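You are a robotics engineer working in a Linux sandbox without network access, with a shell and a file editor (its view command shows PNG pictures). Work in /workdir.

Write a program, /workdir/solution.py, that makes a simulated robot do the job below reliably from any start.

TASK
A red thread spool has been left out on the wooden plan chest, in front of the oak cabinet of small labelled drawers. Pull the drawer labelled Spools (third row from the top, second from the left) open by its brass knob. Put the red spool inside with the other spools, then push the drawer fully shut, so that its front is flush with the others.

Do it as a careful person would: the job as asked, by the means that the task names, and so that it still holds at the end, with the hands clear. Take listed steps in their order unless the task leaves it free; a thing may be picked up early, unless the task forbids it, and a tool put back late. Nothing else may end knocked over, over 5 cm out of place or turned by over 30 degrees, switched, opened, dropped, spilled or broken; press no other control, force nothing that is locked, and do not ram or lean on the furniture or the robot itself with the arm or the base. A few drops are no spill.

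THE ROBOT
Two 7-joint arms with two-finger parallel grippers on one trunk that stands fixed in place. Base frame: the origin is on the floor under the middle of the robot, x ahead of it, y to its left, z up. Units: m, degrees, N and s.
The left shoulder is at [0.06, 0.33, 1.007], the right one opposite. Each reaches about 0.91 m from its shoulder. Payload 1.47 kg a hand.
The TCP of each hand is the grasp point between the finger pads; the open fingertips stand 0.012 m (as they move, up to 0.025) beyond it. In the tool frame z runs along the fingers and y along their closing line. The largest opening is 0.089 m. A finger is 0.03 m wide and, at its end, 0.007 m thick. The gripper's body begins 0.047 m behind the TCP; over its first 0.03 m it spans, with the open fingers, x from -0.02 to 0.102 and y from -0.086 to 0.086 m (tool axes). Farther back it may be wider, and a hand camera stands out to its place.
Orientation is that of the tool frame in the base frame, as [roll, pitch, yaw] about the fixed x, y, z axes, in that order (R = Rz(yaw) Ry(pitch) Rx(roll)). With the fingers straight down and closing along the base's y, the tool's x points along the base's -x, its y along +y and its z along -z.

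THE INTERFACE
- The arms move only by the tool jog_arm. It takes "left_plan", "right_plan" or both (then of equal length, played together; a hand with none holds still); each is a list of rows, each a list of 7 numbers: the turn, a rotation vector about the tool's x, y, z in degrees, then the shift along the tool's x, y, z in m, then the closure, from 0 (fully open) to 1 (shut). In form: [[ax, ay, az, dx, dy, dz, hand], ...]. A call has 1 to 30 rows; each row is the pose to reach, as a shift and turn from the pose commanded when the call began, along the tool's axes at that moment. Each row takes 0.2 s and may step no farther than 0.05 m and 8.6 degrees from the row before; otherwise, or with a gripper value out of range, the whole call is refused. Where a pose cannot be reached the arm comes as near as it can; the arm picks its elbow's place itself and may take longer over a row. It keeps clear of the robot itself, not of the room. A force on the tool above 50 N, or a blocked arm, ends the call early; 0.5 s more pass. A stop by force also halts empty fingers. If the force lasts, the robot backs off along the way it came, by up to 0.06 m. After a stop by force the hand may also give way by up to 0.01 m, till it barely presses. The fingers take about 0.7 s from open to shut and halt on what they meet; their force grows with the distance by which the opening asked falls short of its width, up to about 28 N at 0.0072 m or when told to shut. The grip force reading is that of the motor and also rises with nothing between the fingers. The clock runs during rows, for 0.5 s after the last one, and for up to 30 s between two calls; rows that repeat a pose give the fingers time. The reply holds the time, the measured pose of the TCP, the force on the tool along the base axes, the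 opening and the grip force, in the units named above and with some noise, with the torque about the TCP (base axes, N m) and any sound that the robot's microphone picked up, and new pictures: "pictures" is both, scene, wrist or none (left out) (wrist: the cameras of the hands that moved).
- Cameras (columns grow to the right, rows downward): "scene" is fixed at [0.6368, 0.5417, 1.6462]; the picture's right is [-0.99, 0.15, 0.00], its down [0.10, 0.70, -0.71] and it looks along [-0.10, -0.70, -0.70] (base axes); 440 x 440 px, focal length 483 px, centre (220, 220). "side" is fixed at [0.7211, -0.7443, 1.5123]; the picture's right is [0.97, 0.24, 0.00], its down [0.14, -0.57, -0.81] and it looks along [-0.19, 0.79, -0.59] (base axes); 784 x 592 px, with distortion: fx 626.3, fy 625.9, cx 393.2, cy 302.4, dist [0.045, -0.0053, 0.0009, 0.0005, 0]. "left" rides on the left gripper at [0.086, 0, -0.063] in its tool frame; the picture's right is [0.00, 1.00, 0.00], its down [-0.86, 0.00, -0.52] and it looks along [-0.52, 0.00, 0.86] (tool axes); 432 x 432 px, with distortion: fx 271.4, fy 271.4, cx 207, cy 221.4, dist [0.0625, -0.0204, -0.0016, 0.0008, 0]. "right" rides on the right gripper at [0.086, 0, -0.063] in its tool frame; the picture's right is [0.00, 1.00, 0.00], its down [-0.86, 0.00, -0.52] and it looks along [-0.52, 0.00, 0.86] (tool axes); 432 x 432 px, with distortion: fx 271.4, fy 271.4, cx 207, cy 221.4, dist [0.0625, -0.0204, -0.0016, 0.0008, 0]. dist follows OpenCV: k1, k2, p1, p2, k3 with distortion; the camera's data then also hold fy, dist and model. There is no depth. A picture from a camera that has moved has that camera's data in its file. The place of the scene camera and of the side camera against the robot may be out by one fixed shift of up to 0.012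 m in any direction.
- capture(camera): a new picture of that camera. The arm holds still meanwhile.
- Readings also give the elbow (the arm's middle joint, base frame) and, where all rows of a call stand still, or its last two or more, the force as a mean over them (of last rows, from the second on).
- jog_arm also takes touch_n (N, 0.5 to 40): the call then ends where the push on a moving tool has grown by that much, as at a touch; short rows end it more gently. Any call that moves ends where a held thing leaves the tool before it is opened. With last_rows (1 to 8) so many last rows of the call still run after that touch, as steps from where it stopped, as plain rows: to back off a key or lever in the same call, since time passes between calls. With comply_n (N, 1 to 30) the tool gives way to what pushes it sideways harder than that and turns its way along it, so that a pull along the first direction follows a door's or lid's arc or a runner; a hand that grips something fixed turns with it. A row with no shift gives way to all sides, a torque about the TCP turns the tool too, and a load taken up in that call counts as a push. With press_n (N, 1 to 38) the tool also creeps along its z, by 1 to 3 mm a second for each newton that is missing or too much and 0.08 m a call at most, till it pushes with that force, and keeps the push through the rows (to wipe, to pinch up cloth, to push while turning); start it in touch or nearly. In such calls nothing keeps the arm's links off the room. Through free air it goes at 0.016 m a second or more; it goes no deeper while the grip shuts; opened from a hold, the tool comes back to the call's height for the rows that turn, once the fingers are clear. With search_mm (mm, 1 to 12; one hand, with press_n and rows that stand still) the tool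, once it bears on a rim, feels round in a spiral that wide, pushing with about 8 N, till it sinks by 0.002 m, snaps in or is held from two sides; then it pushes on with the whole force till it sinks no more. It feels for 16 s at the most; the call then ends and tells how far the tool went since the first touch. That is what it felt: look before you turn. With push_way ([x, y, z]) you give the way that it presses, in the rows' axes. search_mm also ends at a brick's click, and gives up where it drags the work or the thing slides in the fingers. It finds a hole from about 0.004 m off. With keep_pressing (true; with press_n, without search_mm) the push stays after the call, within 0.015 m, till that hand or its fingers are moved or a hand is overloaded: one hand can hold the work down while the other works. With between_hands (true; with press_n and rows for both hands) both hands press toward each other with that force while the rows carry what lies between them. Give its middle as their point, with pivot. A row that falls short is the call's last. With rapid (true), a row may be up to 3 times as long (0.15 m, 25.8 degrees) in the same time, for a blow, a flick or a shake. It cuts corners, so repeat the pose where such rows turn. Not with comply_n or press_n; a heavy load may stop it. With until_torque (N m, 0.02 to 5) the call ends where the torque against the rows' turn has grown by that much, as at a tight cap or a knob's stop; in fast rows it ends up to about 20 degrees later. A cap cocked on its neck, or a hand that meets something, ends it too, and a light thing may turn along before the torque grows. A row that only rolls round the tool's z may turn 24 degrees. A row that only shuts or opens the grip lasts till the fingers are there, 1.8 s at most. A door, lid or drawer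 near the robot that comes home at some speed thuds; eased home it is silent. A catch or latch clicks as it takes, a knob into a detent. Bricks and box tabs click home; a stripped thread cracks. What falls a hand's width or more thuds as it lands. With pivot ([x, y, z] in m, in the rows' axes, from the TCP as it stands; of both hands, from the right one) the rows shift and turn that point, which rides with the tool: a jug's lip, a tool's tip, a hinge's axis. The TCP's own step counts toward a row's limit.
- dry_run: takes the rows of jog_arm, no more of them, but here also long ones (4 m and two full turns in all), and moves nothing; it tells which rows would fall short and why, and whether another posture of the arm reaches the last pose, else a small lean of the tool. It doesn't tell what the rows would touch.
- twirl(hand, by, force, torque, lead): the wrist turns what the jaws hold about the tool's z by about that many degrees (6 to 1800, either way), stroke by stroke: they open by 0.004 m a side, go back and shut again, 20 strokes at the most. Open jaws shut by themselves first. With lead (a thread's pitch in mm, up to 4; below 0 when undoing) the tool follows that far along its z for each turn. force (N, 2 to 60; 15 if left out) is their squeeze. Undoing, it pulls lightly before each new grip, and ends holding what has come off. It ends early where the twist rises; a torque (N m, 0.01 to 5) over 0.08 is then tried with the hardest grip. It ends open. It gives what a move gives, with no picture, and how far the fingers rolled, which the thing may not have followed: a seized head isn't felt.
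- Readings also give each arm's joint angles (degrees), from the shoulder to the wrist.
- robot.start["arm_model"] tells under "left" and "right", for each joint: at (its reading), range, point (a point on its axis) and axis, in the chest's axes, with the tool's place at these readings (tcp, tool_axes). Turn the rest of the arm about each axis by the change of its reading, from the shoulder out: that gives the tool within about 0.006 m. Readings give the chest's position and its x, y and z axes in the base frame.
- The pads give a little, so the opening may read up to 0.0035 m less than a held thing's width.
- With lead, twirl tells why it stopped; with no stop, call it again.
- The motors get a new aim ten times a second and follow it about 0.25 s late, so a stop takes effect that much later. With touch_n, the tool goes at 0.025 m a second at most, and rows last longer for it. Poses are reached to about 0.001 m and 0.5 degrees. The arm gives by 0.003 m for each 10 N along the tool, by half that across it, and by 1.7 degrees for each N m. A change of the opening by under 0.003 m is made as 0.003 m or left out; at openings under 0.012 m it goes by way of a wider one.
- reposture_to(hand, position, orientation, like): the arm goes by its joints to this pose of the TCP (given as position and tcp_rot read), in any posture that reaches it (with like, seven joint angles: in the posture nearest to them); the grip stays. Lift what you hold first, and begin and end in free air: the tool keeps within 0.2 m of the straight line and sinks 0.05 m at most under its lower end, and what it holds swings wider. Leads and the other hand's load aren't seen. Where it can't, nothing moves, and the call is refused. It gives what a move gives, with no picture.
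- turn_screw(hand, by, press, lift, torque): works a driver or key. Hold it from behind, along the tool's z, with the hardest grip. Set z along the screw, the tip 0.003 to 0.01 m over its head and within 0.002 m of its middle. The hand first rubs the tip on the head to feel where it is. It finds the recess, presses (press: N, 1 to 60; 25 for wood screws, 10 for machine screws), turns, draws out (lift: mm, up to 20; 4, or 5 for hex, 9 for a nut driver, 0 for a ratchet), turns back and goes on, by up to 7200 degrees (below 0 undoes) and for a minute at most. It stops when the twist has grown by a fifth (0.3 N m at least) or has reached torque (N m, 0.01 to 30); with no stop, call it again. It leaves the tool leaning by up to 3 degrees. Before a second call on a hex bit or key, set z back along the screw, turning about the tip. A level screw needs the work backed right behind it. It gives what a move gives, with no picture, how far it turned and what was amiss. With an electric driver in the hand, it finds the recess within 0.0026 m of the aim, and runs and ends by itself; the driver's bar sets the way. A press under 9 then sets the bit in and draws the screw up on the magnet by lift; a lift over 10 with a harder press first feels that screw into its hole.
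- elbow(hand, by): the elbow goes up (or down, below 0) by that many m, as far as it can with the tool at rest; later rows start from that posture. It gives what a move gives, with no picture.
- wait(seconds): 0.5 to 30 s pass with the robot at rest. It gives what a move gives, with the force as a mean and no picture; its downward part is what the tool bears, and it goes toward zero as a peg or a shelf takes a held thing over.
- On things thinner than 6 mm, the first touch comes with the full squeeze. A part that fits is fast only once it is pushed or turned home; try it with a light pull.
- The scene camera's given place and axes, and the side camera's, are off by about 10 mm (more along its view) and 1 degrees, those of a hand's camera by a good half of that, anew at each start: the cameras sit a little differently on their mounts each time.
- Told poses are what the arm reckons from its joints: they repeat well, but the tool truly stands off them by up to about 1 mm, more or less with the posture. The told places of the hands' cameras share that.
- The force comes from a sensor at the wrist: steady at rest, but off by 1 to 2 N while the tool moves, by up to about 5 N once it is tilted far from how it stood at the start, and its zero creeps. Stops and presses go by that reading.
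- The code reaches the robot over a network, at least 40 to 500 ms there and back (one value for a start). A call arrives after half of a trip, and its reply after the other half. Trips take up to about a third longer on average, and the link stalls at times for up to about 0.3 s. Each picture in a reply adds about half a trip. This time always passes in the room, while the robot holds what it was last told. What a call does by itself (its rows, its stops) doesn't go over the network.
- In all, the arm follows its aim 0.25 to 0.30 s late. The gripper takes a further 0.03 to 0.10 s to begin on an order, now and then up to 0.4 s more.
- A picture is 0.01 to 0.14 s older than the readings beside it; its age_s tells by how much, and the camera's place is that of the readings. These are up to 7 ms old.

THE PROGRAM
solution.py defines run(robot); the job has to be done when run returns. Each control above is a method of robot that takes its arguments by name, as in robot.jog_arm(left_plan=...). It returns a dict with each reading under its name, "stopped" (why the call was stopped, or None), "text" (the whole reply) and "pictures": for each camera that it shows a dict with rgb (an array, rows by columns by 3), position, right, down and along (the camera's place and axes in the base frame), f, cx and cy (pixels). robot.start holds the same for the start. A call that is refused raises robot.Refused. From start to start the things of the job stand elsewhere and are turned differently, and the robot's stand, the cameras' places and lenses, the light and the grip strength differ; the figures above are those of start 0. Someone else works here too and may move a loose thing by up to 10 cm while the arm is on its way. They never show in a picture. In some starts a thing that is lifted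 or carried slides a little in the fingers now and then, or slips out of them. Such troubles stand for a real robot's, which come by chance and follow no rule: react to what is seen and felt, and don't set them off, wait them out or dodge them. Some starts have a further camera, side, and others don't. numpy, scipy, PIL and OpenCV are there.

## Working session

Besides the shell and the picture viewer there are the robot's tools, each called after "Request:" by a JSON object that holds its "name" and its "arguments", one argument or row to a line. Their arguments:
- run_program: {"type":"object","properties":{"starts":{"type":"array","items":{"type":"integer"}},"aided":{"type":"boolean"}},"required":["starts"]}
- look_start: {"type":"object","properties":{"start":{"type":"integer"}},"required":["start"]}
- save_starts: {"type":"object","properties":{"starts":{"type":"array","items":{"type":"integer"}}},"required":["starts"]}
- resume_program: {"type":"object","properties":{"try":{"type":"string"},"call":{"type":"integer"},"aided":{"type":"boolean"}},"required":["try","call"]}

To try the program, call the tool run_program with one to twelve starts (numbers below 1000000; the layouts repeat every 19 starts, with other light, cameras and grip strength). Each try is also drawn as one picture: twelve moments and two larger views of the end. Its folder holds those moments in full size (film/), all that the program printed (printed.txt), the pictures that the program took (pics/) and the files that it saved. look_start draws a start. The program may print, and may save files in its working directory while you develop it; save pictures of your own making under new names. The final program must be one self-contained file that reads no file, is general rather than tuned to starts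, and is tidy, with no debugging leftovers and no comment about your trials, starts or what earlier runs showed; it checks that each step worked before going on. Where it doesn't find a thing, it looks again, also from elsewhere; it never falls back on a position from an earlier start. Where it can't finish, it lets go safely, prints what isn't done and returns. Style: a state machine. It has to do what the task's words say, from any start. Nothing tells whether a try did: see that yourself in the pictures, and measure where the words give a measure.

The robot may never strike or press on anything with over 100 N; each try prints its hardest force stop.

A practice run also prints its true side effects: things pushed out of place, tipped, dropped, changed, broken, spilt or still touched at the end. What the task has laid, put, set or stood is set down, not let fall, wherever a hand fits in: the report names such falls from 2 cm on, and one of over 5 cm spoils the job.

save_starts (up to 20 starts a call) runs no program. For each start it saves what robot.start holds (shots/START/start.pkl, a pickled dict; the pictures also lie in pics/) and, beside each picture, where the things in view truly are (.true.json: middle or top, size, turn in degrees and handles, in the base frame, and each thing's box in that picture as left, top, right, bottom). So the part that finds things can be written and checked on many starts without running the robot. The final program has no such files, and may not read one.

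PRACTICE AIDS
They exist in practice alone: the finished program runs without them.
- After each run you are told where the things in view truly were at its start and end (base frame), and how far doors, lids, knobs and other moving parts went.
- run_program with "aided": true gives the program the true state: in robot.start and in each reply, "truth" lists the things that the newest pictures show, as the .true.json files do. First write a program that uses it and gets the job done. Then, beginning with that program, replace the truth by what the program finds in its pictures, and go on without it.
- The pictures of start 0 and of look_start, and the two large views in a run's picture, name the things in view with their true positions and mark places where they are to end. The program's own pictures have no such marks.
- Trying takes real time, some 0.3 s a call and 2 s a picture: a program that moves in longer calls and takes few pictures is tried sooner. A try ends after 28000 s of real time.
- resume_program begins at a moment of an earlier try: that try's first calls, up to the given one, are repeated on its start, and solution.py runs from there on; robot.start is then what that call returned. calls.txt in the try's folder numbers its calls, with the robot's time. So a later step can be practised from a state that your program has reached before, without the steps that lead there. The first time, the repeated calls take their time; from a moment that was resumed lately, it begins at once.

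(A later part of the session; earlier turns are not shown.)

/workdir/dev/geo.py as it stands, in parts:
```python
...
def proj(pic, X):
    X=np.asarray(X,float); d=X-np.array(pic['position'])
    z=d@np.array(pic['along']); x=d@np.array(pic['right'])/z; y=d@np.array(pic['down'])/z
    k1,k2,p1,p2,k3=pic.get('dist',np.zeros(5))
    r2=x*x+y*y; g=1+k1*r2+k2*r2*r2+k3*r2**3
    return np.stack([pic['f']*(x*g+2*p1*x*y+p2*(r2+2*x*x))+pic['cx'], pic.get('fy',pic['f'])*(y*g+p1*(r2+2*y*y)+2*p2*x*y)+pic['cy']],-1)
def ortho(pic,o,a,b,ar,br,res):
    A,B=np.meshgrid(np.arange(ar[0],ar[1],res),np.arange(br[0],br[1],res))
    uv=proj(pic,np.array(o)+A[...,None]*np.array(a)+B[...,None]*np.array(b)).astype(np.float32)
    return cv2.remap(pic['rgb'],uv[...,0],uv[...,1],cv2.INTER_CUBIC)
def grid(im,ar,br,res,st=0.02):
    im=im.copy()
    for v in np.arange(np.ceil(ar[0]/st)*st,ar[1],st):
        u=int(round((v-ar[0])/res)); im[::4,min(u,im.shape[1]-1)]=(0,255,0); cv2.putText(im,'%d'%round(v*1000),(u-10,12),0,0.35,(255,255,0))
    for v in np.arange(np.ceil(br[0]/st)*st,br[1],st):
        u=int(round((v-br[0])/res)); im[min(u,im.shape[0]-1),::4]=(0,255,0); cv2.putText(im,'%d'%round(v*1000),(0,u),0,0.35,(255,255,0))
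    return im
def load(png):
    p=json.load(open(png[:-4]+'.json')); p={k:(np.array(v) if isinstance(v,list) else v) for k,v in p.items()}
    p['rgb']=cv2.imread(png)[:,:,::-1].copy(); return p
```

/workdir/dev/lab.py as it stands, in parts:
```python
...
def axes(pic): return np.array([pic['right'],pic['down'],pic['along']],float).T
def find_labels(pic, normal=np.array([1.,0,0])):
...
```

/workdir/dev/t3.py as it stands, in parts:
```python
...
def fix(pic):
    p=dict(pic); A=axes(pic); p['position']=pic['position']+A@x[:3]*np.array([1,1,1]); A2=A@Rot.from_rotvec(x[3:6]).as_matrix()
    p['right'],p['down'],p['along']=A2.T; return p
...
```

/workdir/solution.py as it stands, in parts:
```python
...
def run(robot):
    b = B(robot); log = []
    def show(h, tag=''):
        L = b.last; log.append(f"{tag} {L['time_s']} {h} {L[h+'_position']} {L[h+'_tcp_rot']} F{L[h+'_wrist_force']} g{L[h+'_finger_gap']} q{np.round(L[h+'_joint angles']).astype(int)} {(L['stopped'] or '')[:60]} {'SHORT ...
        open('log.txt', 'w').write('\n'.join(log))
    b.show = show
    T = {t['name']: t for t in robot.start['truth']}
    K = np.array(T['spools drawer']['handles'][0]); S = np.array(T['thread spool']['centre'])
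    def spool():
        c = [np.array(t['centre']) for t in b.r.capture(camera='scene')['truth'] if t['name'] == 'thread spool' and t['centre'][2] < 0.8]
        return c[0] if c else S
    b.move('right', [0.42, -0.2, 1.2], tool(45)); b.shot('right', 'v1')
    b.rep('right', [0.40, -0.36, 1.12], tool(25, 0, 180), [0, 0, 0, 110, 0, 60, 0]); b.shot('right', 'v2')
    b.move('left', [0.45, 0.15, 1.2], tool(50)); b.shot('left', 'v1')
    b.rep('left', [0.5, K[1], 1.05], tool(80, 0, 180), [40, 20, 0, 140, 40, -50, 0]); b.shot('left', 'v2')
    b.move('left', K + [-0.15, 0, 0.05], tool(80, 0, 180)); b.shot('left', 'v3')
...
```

View /workdir/dev/a.png

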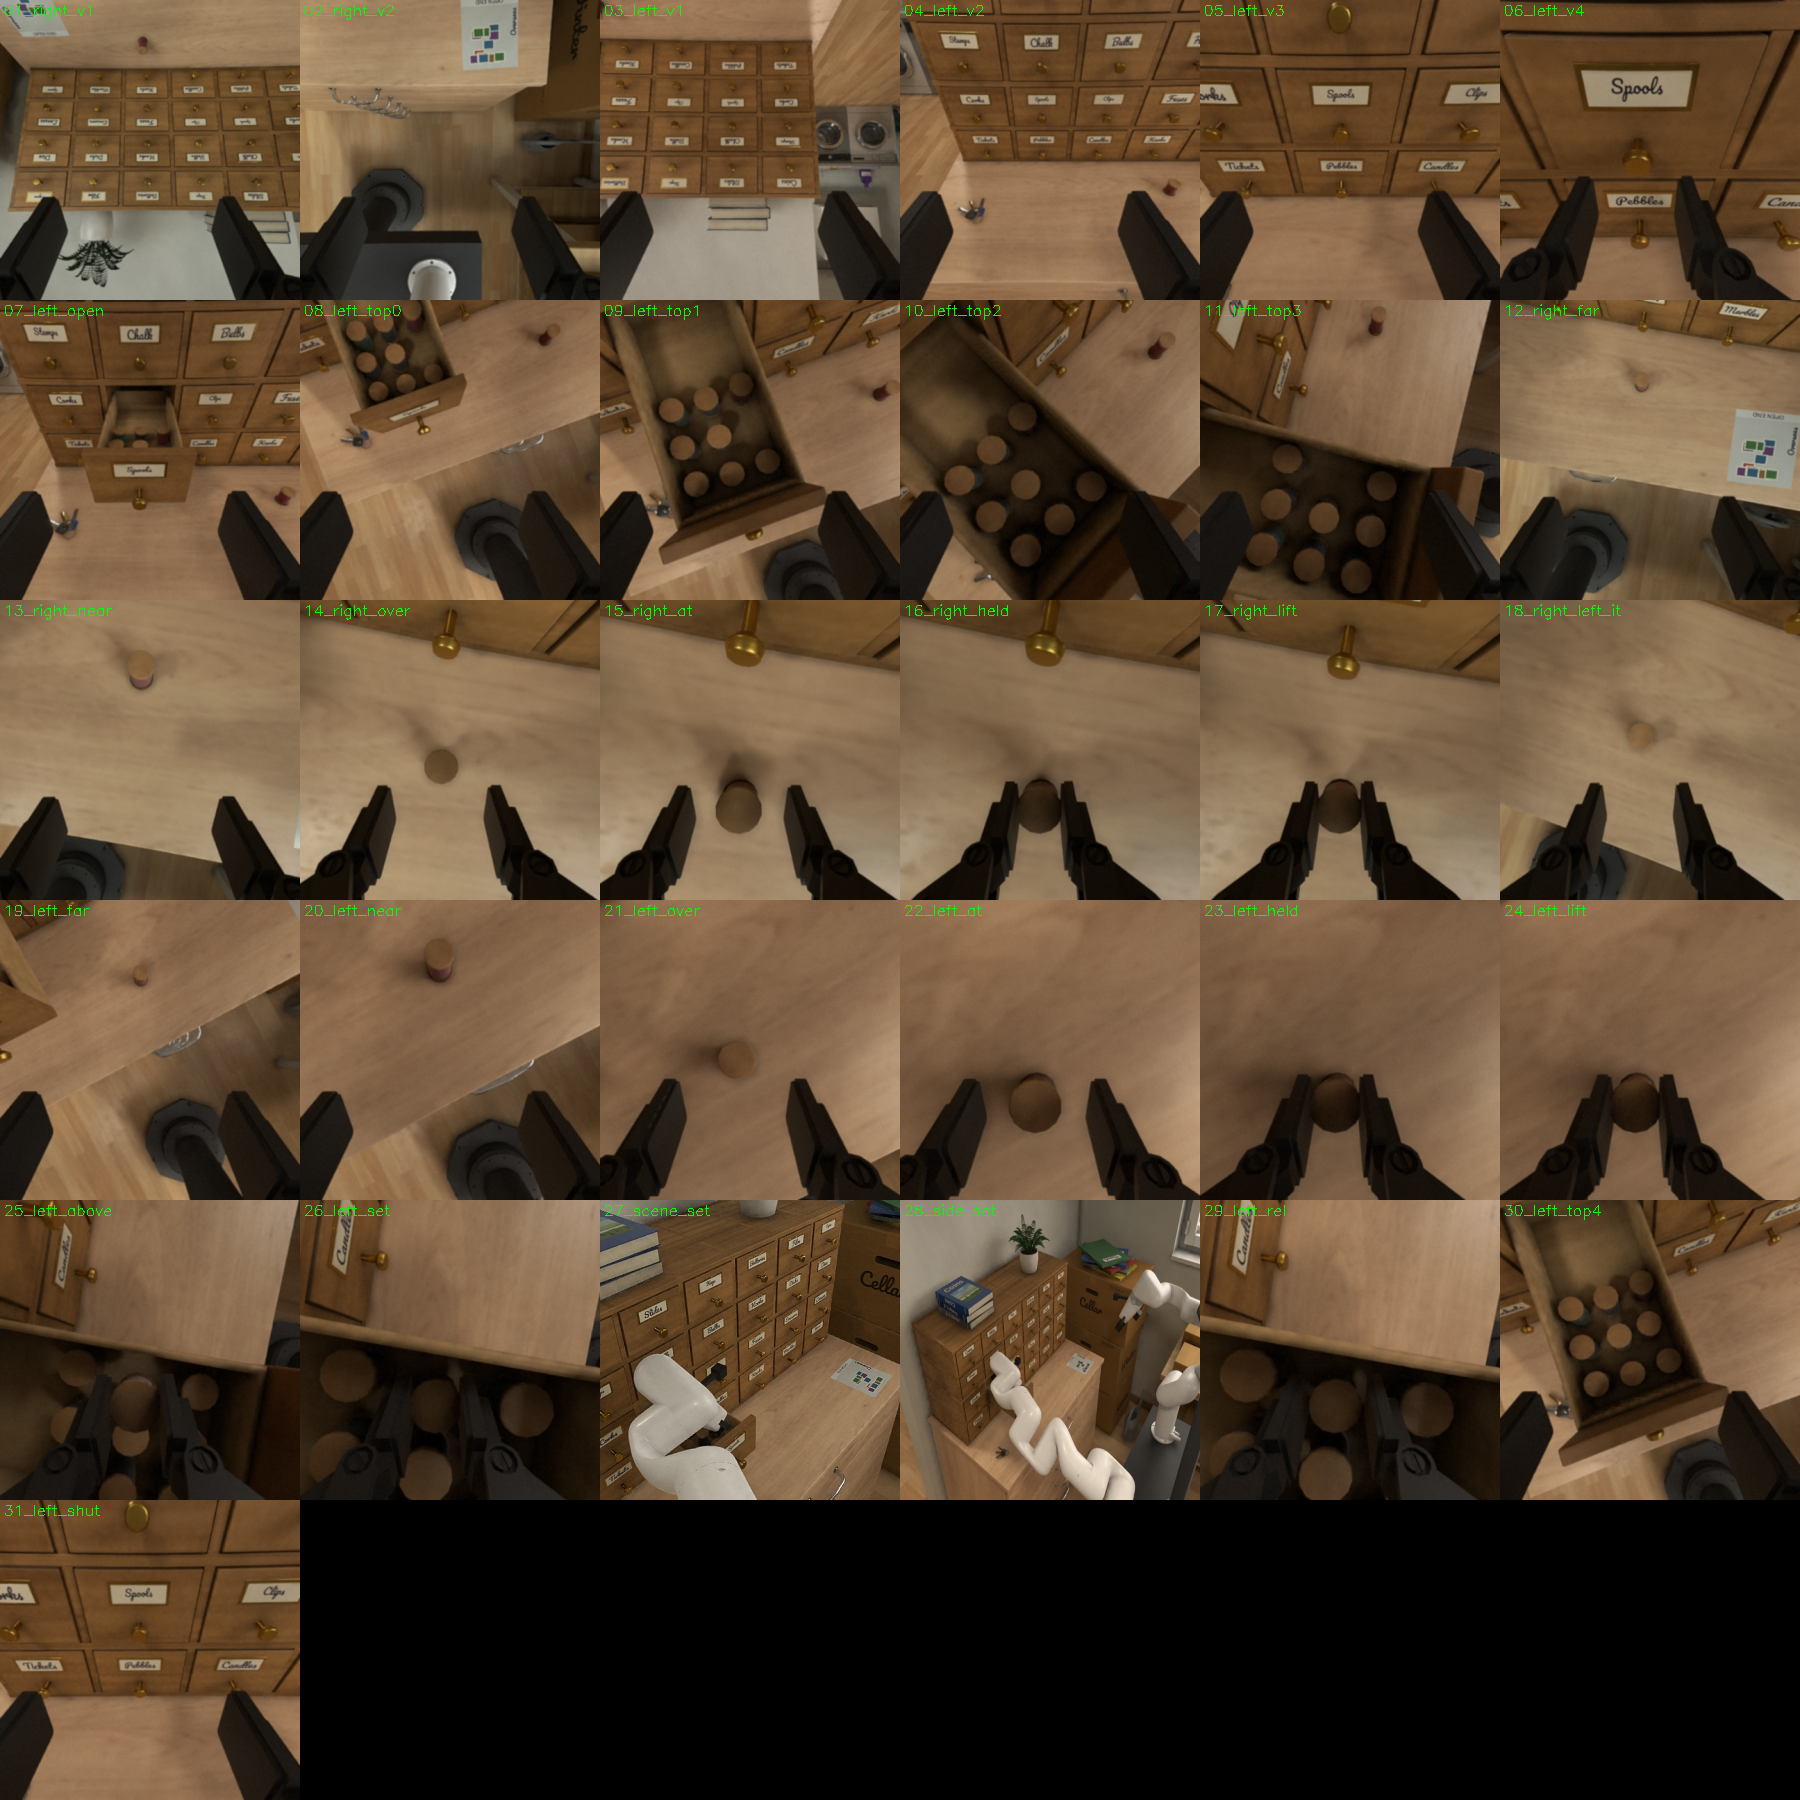

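```bash
cd /workdir; cat > dev/t5.py <<'EOF'
import sys; sys.path.insert(0,'dev')
from lab import *
import glob
np.set_printoptions(precision=4,suppress=True,linewidth=200)
def S(n): return pickle.load(open(glob.glob('runs/006_start1/shot_%02d*'%n)[0],'rb'))
obs=[]
for n,h in [(1,1),(3,0),(4,0),(5,0),(6,0)]:
    pic=S(n)['pic']; L=find_labels(pic); A=axes(pic); k=0
    for r,w,hh,_ in L:
        d=A@r; t=(0.876-pic['position'][0])/d[0]; X=pic['position']+t*d
        i=round((X[1]-0.123)/0.155); j=round((X[2]-0.943)/0.115)
        e=X[1:]-[0.123+i*0.155,0.943+j*0.115]
        if np.abs(e).max()<0.03: obs.append((pic,r,i,j,h)); k+=1
    print(n,len(L),k)
def res(x):
    out=[]
    for pic,r,i,j,h in obs:
        m=x[6*h:6*h+6]; dR=Rot.from_rotvec(m[3:]).as_matrix()
        X=x[12:15]+np.array([-np.sin(x[15])*i*x[16],np.cos(x[15])*i*x[16],j*x[17]])
        c=dR.T@(axes(pic).T@(X-pic['position'])-m[:3])
        out+=list(271*(c[:2]/c[2]-r[:2]))
    return np.r_[out,0.3*x[:12]/np.tile(np.repeat([0.005,0.01],3),2)]
s=least_squares(res,np.r_[np.zeros(12),0.876,0.123,0.943,0,0.155,0.115],loss='soft_l1',f_scale=0.5)
print(s.x,np.median(np.abs(s.fun)),np.abs(s.fun).max())
print(np.sqrt(np.diag(np.linalg.inv(s.jac.T@s.jac)))*0.3)
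def fix(pic,h):
    m=s.x[6*h:6*h+6]; p=dict(pic); A=axes(pic); p['position']=pic['position']+A@m[:3]; p['right'],p['down'],p['along']=(A@Rot.from_rotvec(m[3:]).as_matrix()).T; return p
ims=[]; t=np.linspace(0,2*np.pi,40)
for n,h,c in [(12,1,[0.766,-0.2]),(13,1,[0.766,-0.2]),(14,1,[0.766,-0.2]),(15,1,[0.766,-0.2]),(19,0,[0.704,-0.087]),(20,0,[0.704,-0.087]),(21,0,[0.704,-0.087]),(23,0,[0.704,-0.087])]:
    d=S(n); pic=fix(d['pic'],h)
    c=[q['centre'] for q in d['truth'] if q['name']=='thread spool' and q['centre'][2]<0.8][0]
    uv=proj(pic,np.array(c)); rad=int(271*0.032/np.linalg.norm(c-pic['position'])); u,v=uv.astype(int)
    im=pic['rgb'][max(0,v-rad):v+rad,u-rad:u+rad]; k=220/(2*rad); o=np.array([u-rad,max(0,v-rad)])
    f=cv2.GaussianBlur(im.astype(np.float32),(0,0),0.7)+2
    big=lambda a: cv2.resize(a,None,fx=k,fy=k,interpolation=cv2.INTER_CUBIC)[:219,:219]
    g=np.log(f[...,1]/f[...,0]); b=np.log(f[...,2]/f[...,0]); g0,b0=np.median(g),np.median(b)
    print(n,c,'table',g0,b0,'g min',np.percentile(g-g0,1),'b at',np.median((b-b0)[g-g0<=np.percentile(g-g0,1.5)]),'top',[(round(float(a[int(q[1]-o[1]),int(q[0]-o[0])]),2)) for q in [proj(pic,np.array([c[0],c[1],0.776]))] for a in (cv2.blur(g-g0,(5,5)),cv2.blur(b-b0,(5,5)))])
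    v1=big((255*(im/255.)**0.7).astype(np.uint8)).copy()
    for z,r in((0.776,0.0138),(0.74,0.0138)):
        P=(proj(pic,np.c_[c[0]+r*np.cos(t),c[1]+r*np.sin(t),0*t+z])-o+0.5)*k-0.5
        for q in P: cv2.circle(v1,tuple(np.round(q).astype(int)),0,(0,255,0),1)
    gray=lambda a: np.repeat(np.clip(big(a)*300+180,0,255).astype(np.uint8)[...,None],3,2)
    ims.append(np.vstack([cv2.resize(a,(219,219)) for a in (v1,gray(g-g0),gray(b-b0))]))
cv2.imwrite('dev/a.png',np.hstack(ims)[:,:,::-1])
# table outline
for n,h in[(3,0),(1,1),(8,0),(12,1)]:
    pic=fix(S(n)['pic'],h)
im=[grid(ortho(fix(S(n)['pic'],h),[0.8765,0.123,0.74],[0,-1,0],[-1,0,0],(-0.35,0.85),(-0.05,0.4),0.0015),(-0.35,0.85),(-0.05,0.4),0.0015,0.1) for n,h in[(4,0),(12,1)]]
cv2.imwrite('dev/b.png',np.hstack(im)[:,:,::-1])
EOF
python3 dev/t5.py; python3 -c "
import cv2,numpy as np
a=cv2.imread('/workdir/dev/a.png');b=cv2.imread('/workdir/dev/b.png');b=np.pad(b,((0,0),(0,a.shape[1]-b.shape[1]),(0,0)));cv2.imwrite('/workdir/dev/a.png',np.vstack([a,b]))"
```

```text
1 19 19
3 16 16
4 11 11
5 4 4
6 2 2
[ 0.0045  0.0065  0.0082  0.0077  0.0019  0.0009  0.0045  0.0002 -0.0046  0.002  -0.0035  0.0032  0.8734  0.1235  0.9436 -0.0005  0.1549  0.1149] 0.09088144889718303 0.6392938419481669
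[0.0002 0.0014 0.0047 0.0006 0.0005 0.0006 0.0015 0.0019 0.0048 0.0026 0.0021 0.0007 0.0044 0.0001 0.0021 0.0014 0.0002 0.0002]
12 [0.766, -0.2, 0.758] table -0.22074735 -0.52156866 g min -0.10622116 b at 0.051421285 top [-0.06, -0.22]
13 [0.766, -0.2, 0.758] table -0.22080962 -0.52247775 g min -0.14286095 b at 0.057847917 top [-0.06, -0.23]
14 [0.766, -0.2, 0.758] table -0.20699921 -0.50275767 g min -0.099800155 b at -0.3027553 top [-0.08, -0.27]
15 [0.766, -0.2, 0.758] table -0.21185088 -0.51071024 g min -0.31306884 b at -0.72130966 top [-0.07, -0.25]
19 [0.705, -0.087, 0.758] table -0.28329635 -0.6026684 g min -0.17467731 b at -0.10258144 top [-0.06, -0.24]
20 [0.705, -0.087, 0.758] table -0.29670125 -0.6239641 g min -0.25176263 b at -0.17492208 top [-0.05, -0.23]
21 [0.705, -0.087, 0.758] table -0.27979508 -0.59485483 g min -0.09336602 b at -0.2918158 top [-0.06, -0.24]
23 [0.705, -0.087, 0.758] table -0.29539895 -0.6460399 g min -0.3032621 b at -0.73150164 top [-0.15, -0.48]
```

View /workdir/dev/a.png

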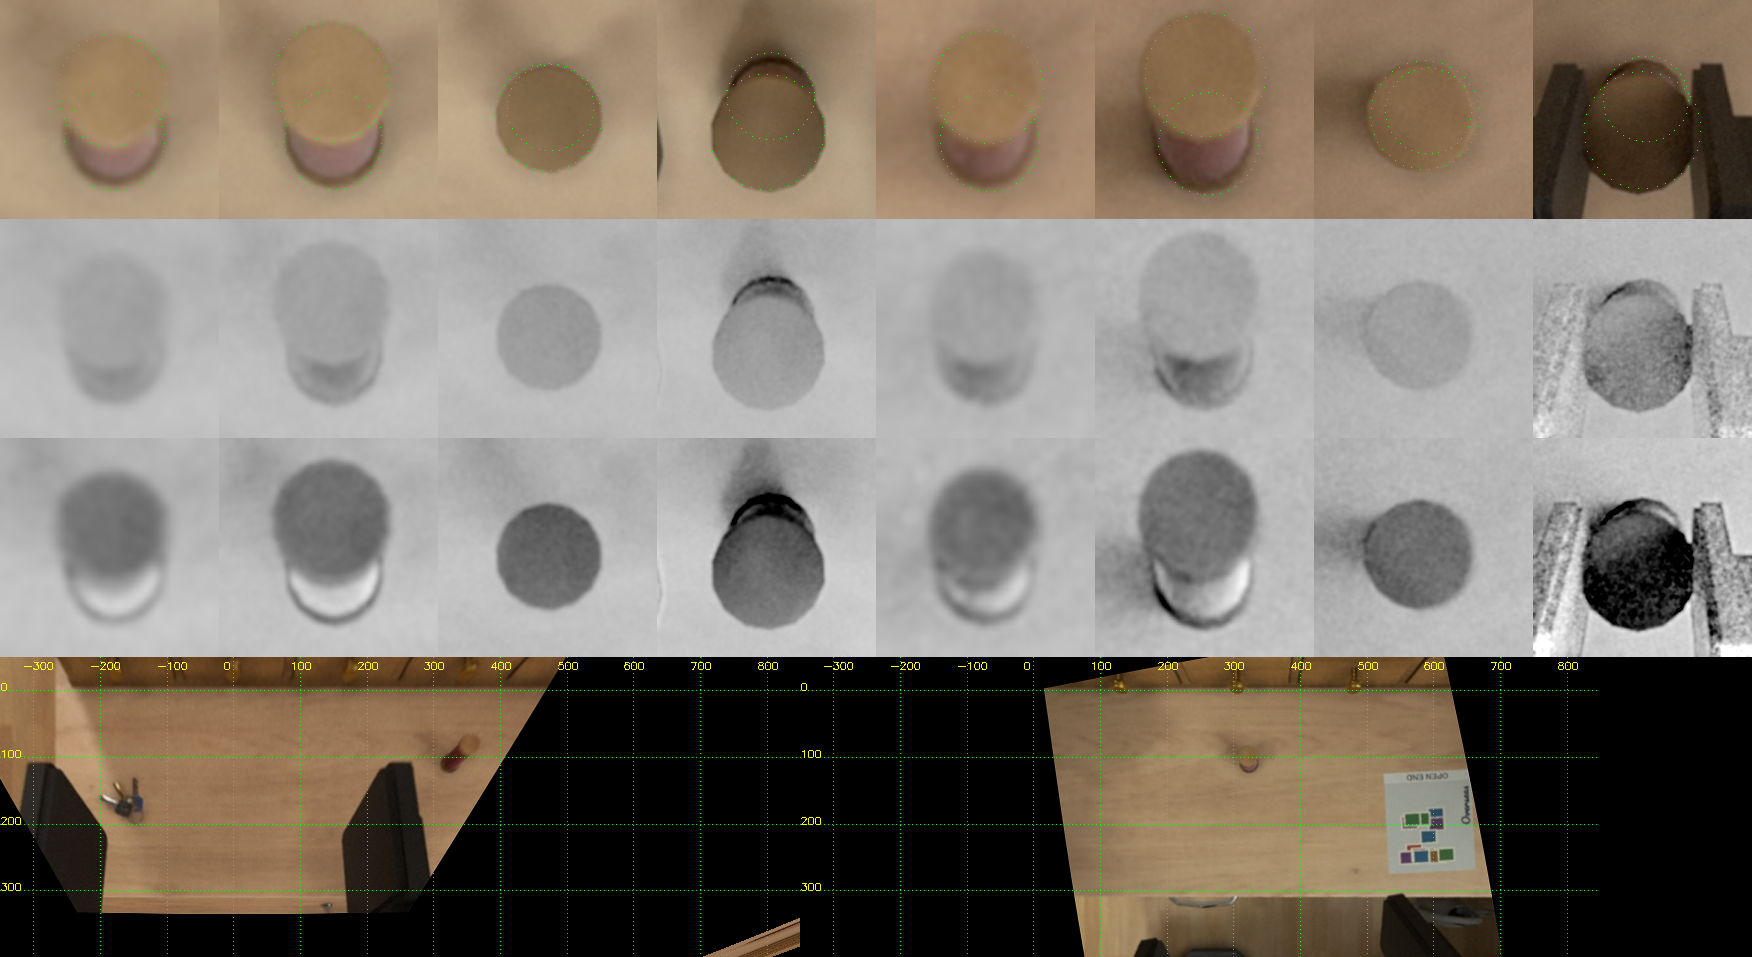

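```bash
cd /workdir; ls; ls dev runs shots | head -80; wc -l dev/*.py solution.py; cat solution.py
```

```text
dev
pics
runs
shots
solution.py
start0
dev:
B.py
a.png
b.png
cal0.pkl
explore_base.py
geo.py
kin.py
lab.py
m_left.png
m_right.png
m_scene.png
mont.py
t1.py
t2.py
t3.py
t4.py
t5.py

runs:
002_start0
003_start1
003_start15
003_start8
003_start9
004_start3
005_start3
006_start1

shots:
0
1
10
11
12
13
14
15
16
17
18
19
2
3
4
5
6
7
8
9
   37 dev/B.py
   39 dev/explore_base.py
   22 dev/geo.py
   42 dev/kin.py
   37 dev/lab.py
   15 dev/mont.py
   20 dev/t1.py
   28 dev/t2.py
   29 dev/t3.py
   57 dev/t4.py
   49 dev/t5.py
  153 solution.py
  528 total
import numpy as np, math
from scipy.spatial.transform import Rotation as Rot
np.set_printoptions(precision=3, suppress=True, linewidth=200)

def rotm(a, t):
    K = np.array([[0, -a[2], a[1]], [a[2], 0, -a[0]], [-a[1], a[0], 0]])
    return np.eye(3) + math.sin(t) * K + (1 - math.cos(t)) * K @ K

class Arm:
    def __init__(s, start, hand):
        m = start['arm_model'][hand]
        C = np.array(start['chest axes']).T; c = np.array(start['chest position'])
        s.q0 = np.radians(m['at']); s.lim = np.radians(m['range'])
        s.pts = np.array(m['point']) @ C.T + c
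        s.ax = np.array(m['axis']) @ C.T; s.ax /= np.linalg.norm(s.ax, axis=1)[:, None]
        s.tcp = C @ m['tcp'] + c
        s.R = Rot.from_matrix(C @ np.array(m['tool_axes']).T).as_matrix()
    def fk(s, q):
        R = np.eye(3); t = np.zeros(3); P = []; A = []
        for i in range(7):
            P.append(R @ s.pts[i] + t); A.append(R @ s.ax[i])
            Q = rotm(s.ax[i], q[i] - s.q0[i])
            t = t + R @ (s.pts[i] - Q @ s.pts[i]); R = R @ Q
        return R @ s.tcp + t, R @ s.R, np.array(P), np.array(A)
    def ik(s, p, R, q, pref=None, it=60):
        q = np.array(q, float)
        for k in range(it):
            pp, RR, P, A = s.fk(q)
            e = np.r_[p - pp, 0.3 * Rot.from_matrix(R @ RR.T).as_rotvec()]
            J = np.vstack([np.cross(A, pp - P).T, 0.3 * A.T])
            Ji = J.T @ np.linalg.inv(J @ J.T + 1e-4 * np.eye(6))
            dq = Ji @ e
            if pref is not None and k < it - 10:
                dq += (np.eye(7) - Ji @ J) @ (0.2 * (pref - q) * np.array([0, 0, 1, 0, 0, 0, 0]))
            elif np.linalg.norm(e) < 1e-4: break
            n = np.abs(dq).max()
            q = np.clip(q + dq * min(1, 0.3 / max(n, 1e-9)), s.lim[:, 0] + 0.03, s.lim[:, 1] - 0.03)
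        return q, np.linalg.norm(e)

def tool(tilt, yaw=0.0, roll=0.0):
    R0 = np.diag([-1.0, 1.0, -1.0])
    return Rot.from_euler('z', yaw, degrees=True).as_matrix() @ Rot.from_euler('y', -tilt, degrees=True).as_matrix() @ R0 @ Rot.from_euler('z', roll, degrees=True).as_matrix()
class B:
    def __init__(s, robot):
        s.r = robot; s.last = dict(robot.start); s.grip = {'left': 0.0, 'right': 0.0}; s.n = 0
    def upd(s, rep):
        s.last.update(rep); return rep
    def pose(s, h):
        return np.array(s.last[h + '_position']), Rot.from_euler('xyz', s.last[h + '_tcp_rot'], degrees=True).as_matrix()
    def show(s, h, tag=''):
        L = s.last
        print(tag, 't', L['time_s'], h, L[h+'_position'], L[h+'_tcp_rot'], 'F', L[h+'_wrist_force'], 'T', L[h+'_ft_torque'], 'gap', L[h+'_finger_gap'], L[h+'_finger_force'], 'q', L[h+'_joint angles'], 'el', L[h+'_elbow'], 'stop', L['stopped'])
    def move(s, h, p=None, R=None, grip=None, step=0.035, astep=6.0, hold=0, tag='', **kw):
        if grip is not None: s.grip[h] = grip
        while True:
            p0, R0 = s.pose(h)
            pp = p0 if p is None else np.array(p, float); RR = R0 if R is None else R
            d = R0.T @ (pp - p0); w = Rot.from_matrix(R0.T @ RR).as_rotvec(degrees=True)
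            n = max(1, math.ceil(np.linalg.norm(d) / step), math.ceil(np.linalg.norm(w) / astep))
            m = min(n, 30 - hold)
            rows = [[*(w * k / n), *(d * k / n), s.grip[h]] for k in range(1, m + 1)]
            rows += [rows[-1]] * hold
            rep = s.upd(s.r.jog_arm(**{h + '_plan': [[float(x) for x in r] for r in rows]}, **kw))
            if m == n or rep['stopped']: break
        s.show(h, tag)
        return rep
    def shot(s, cam, tag):
        rep = s.r.capture(camera=cam)
        pic = rep['pictures'][cam]
        s.n += 1
        pickle.dump({'pic': pic, 'state': {k: v for k, v in s.last.items() if k != 'pictures'}, 'truth': rep.get('truth')}, open(f'shot_{s.n:02d}_{cam}_{tag}.pkl', 'wb'))
        return rep
    def rep(s, h, p, R, seed):
        arm = Arm(s.r.start, h)
        q, e = arm.ik(np.array(p, float), R, np.radians(seed), pref=np.zeros(7))
        rep = s.upd(s.r.reposture_to(hand=h, position=[float(x) for x in p], orientation=[float(x) for x in Rot.from_matrix(R).as_euler('xyz', degrees=True)], like=[float(x) for x in np.degrees(q)]))
        s.show(h, 'rep')
        return rep
import pickle

def run(robot):
    b = B(robot); log = []
    def show(h, tag=''):
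        L = b.last; log.append(f"{tag} {L['time_s']} {h} {L[h+'_position']} {L[h+'_tcp_rot']} F{L[h+'_wrist_force']} g{L[h+'_finger_gap']} q{np.round(L[h+'_joint angles']).astype(int)} {(L['stopped'] or '')[:60]} {'SHORT' if 'reach' in L['text'] else ''}")
        open('log.txt', 'w').write('\n'.join(log))
    b.show = show
    T = {t['name']: t for t in robot.start['truth']}
    K = np.array(T['spools drawer']['handles'][0]); S = np.array(T['thread spool']['centre'])
    def spool():
        c = [np.array(t['centre']) for t in b.r.capture(camera='scene')['truth'] if t['name'] == 'thread spool' and t['centre'][2] < 0.8]
        return c[0] if c else S
    b.move('right', [0.42, -0.2, 1.2], tool(45)); b.shot('right', 'v1')
    b.rep('right', [0.40, -0.36, 1.12], tool(25, 0, 180), [0, 0, 0, 110, 0, 60, 0]); b.shot('right', 'v2')
    b.move('left', [0.45, 0.15, 1.2], tool(50)); b.shot('left', 'v1')
    b.rep('left', [0.5, K[1], 1.05], tool(80, 0, 180), [40, 20, 0, 140, 40, -50, 0]); b.shot('left', 'v2')
    b.move('left', K + [-0.15, 0, 0.05], tool(80, 0, 180)); b.shot('left', 'v3')
    R = tool(80, 0, 180)
    b.move('left', K + [-0.05, 0, 0.003], R, grip=0.5, hold=2); b.shot('left', 'v4')
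    b.move('left', K + [-0.010, 0, 0.002], R, step=0.005, touch_n=6, hold=1)
    b.move('left', grip=1.0, hold=2)
    p, _ = b.pose('left')
    b.move('left', p - [0.1, 0, 0], R, step=0.005, hold=2, tag='pull')
    b.move('left', p - [0.206, 0, 0], R, step=0.005, hold=2, tag='pull')
    b.move('left', grip=0.5, hold=2)
    b.move('left', p + [-0.26, 0, 0], R)
    b.move('left', p + [-0.30, 0, 0.13], R, grip=0.0); b.shot('left', 'open')
    b.rep('left', [K[0] - 0.28, K[1], 1.1], tool(30, -20, 180), [20, 0, 0, 110, 0, 40, 0]); b.shot('left', 'top0')
    b.move('left', [K[0] - 0.16, K[1], 1.03], tool(35, -20, 180)); b.shot('left', 'top1')
    b.move('left', [K[0] - 0.11, K[1], 1.0], tool(35, -45, 180)); b.shot('left', 'top2')
    b.move('left', [K[0] - 0.10, K[1] - 0.02, 1.0], tool(35, -75, 180)); b.shot('left', 'top3')
    b.move('left', [K[0] - 0.28, K[1] + 0.1, 1.1], tool(30, -20, 180))
    b.move('left', [0.42, 0.4, 1.12], tool(25, 0, 180))
    def pick(h, S, az):
        R = tool(30, az, 180); G = S + [0, 0, 0.013] - R[:, 2] * 0.016
        hz = np.array([np.cos(np.radians(az)), np.sin(np.radians(az)), 0])
        b.move(h, G - 0.17 * hz + [0, 0, 0.25], R, grip=0.0); b.shot(h, 'far')
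        b.move(h, G - 0.12 * hz + [0, 0, 0.08], R); b.shot(h, 'near')
        b.move(h, G - 0.045 * R[:, 2], R, grip=0.35, hold=2); b.shot(h, 'over')
        b.move(h, G, R, step=0.005, touch_n=5, hold=1); b.shot(h, 'at')
        b.move(h, grip=1.0, hold=2); b.shot(h, 'held')
        b.move(h, G + [0, 0, 0.02], R, step=0.01, hold=1); b.shot(h, 'lift')
        return R, G
    az = np.degrees(np.arctan2(S[1] + 0.33, S[0] - 0.06))
    R, G = pick('right', S, az)
    M = np.array([K[0] - 0.15, K[1] - 0.21, S[2]])
    az = np.degrees(np.arctan2(M[1] + 0.33, M[0] - 0.06)); R = tool(30, az, 180); G = M + [0, 0, 0.013] - R[:, 2] * 0.016
    b.move('right', G + [0, 0, 0.015], R, step=0.015, hold=1)
    b.move('right', G - [0, 0, 0.005], R, step=0.001, touch_n=2.5, tag='down')
    b.move('right', grip=0.5, hold=2)
    b.move('right', G - 0.1 * R[:, 2], R); b.shot('right', 'left_it')
    b.move('right', [0.45, -0.2, 1.05], R)
    b.move('right', [0.40, -0.40, 1.12], tool(25, 0, 180))
    b.move('left', [0.45, 0.1, 1.1], tool(30, -30, 180))
    R, G = pick('left', M, -28)
    b.move('left', G + [-0.03, 0, 0.23], R, step=0.02)
    R = tool(30, -80, 180); C = np.array([K[0] + 0.0235 - 0.206 + 0.0925, K[1] - 0.036, 0.893]); G = C + [0, 0, 0.013] - R[:, 2] * 0.016
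    b.move('left', G + [-0.05, -0.01, 0.10], tool(30, -45, 180), step=0.015)
    b.move('left', G + [-0.01, 0, 0.075], tool(30, -70, 180), step=0.015)
    b.move('left', G + [0, 0, 0.045], R, step=0.01, hold=2); b.shot('left', 'above')
    b.move('left', G + [0, 0, 0.045], R, step=0.01, hold=2)
    b.move('left', G + [0, 0, 0.01], R, step=0.003, touch_n=3, tag='down')
    b.move('left', G - [0, 0, 0.005], R, step=0.001, touch_n=2.5, tag='down'); b.shot('left', 'set'); b.shot('scene', 'set'); b.shot('side', 'set')
    b.move('left', grip=0.62, hold=2); b.shot('left', 'rel')
    b.move('left', G + [0, 0, 0.045], R, step=0.005, touch_n=4)
    b.move('left', [K[0] - 0.11, K[1], 1.0], tool(35, -45, 180))
    b.move('left', [K[0] - 0.16, K[1], 1.03], tool(35, -20, 180), grip=0.0); b.shot('left', 'top4')
    b.move('left', [K[0] - 0.3, K[1], 1.1], tool(30, -20, 180), grip=1.0)
    R = tool(80, 0, 180)
    b.rep('left', K + [-0.31, 0, 0.13], R, [40, 20, 0, 140, 40, -50, 0])
    b.move('left', K + [-0.27, 0, 0.004], R)
    b.move('left', K + [-0.045, 0, 0.004], R, step=0.005, touch_n=35, tag='push')
    b.move('left', K + [-0.02, 0, 0.004], R, step=0.001, touch_n=15, tag='push'); print(b.last['text'][-300:])
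    b.move('left', K + [-0.15, 0, 0.05], R, grip=0.0); b.shot('left', 'shut')
```

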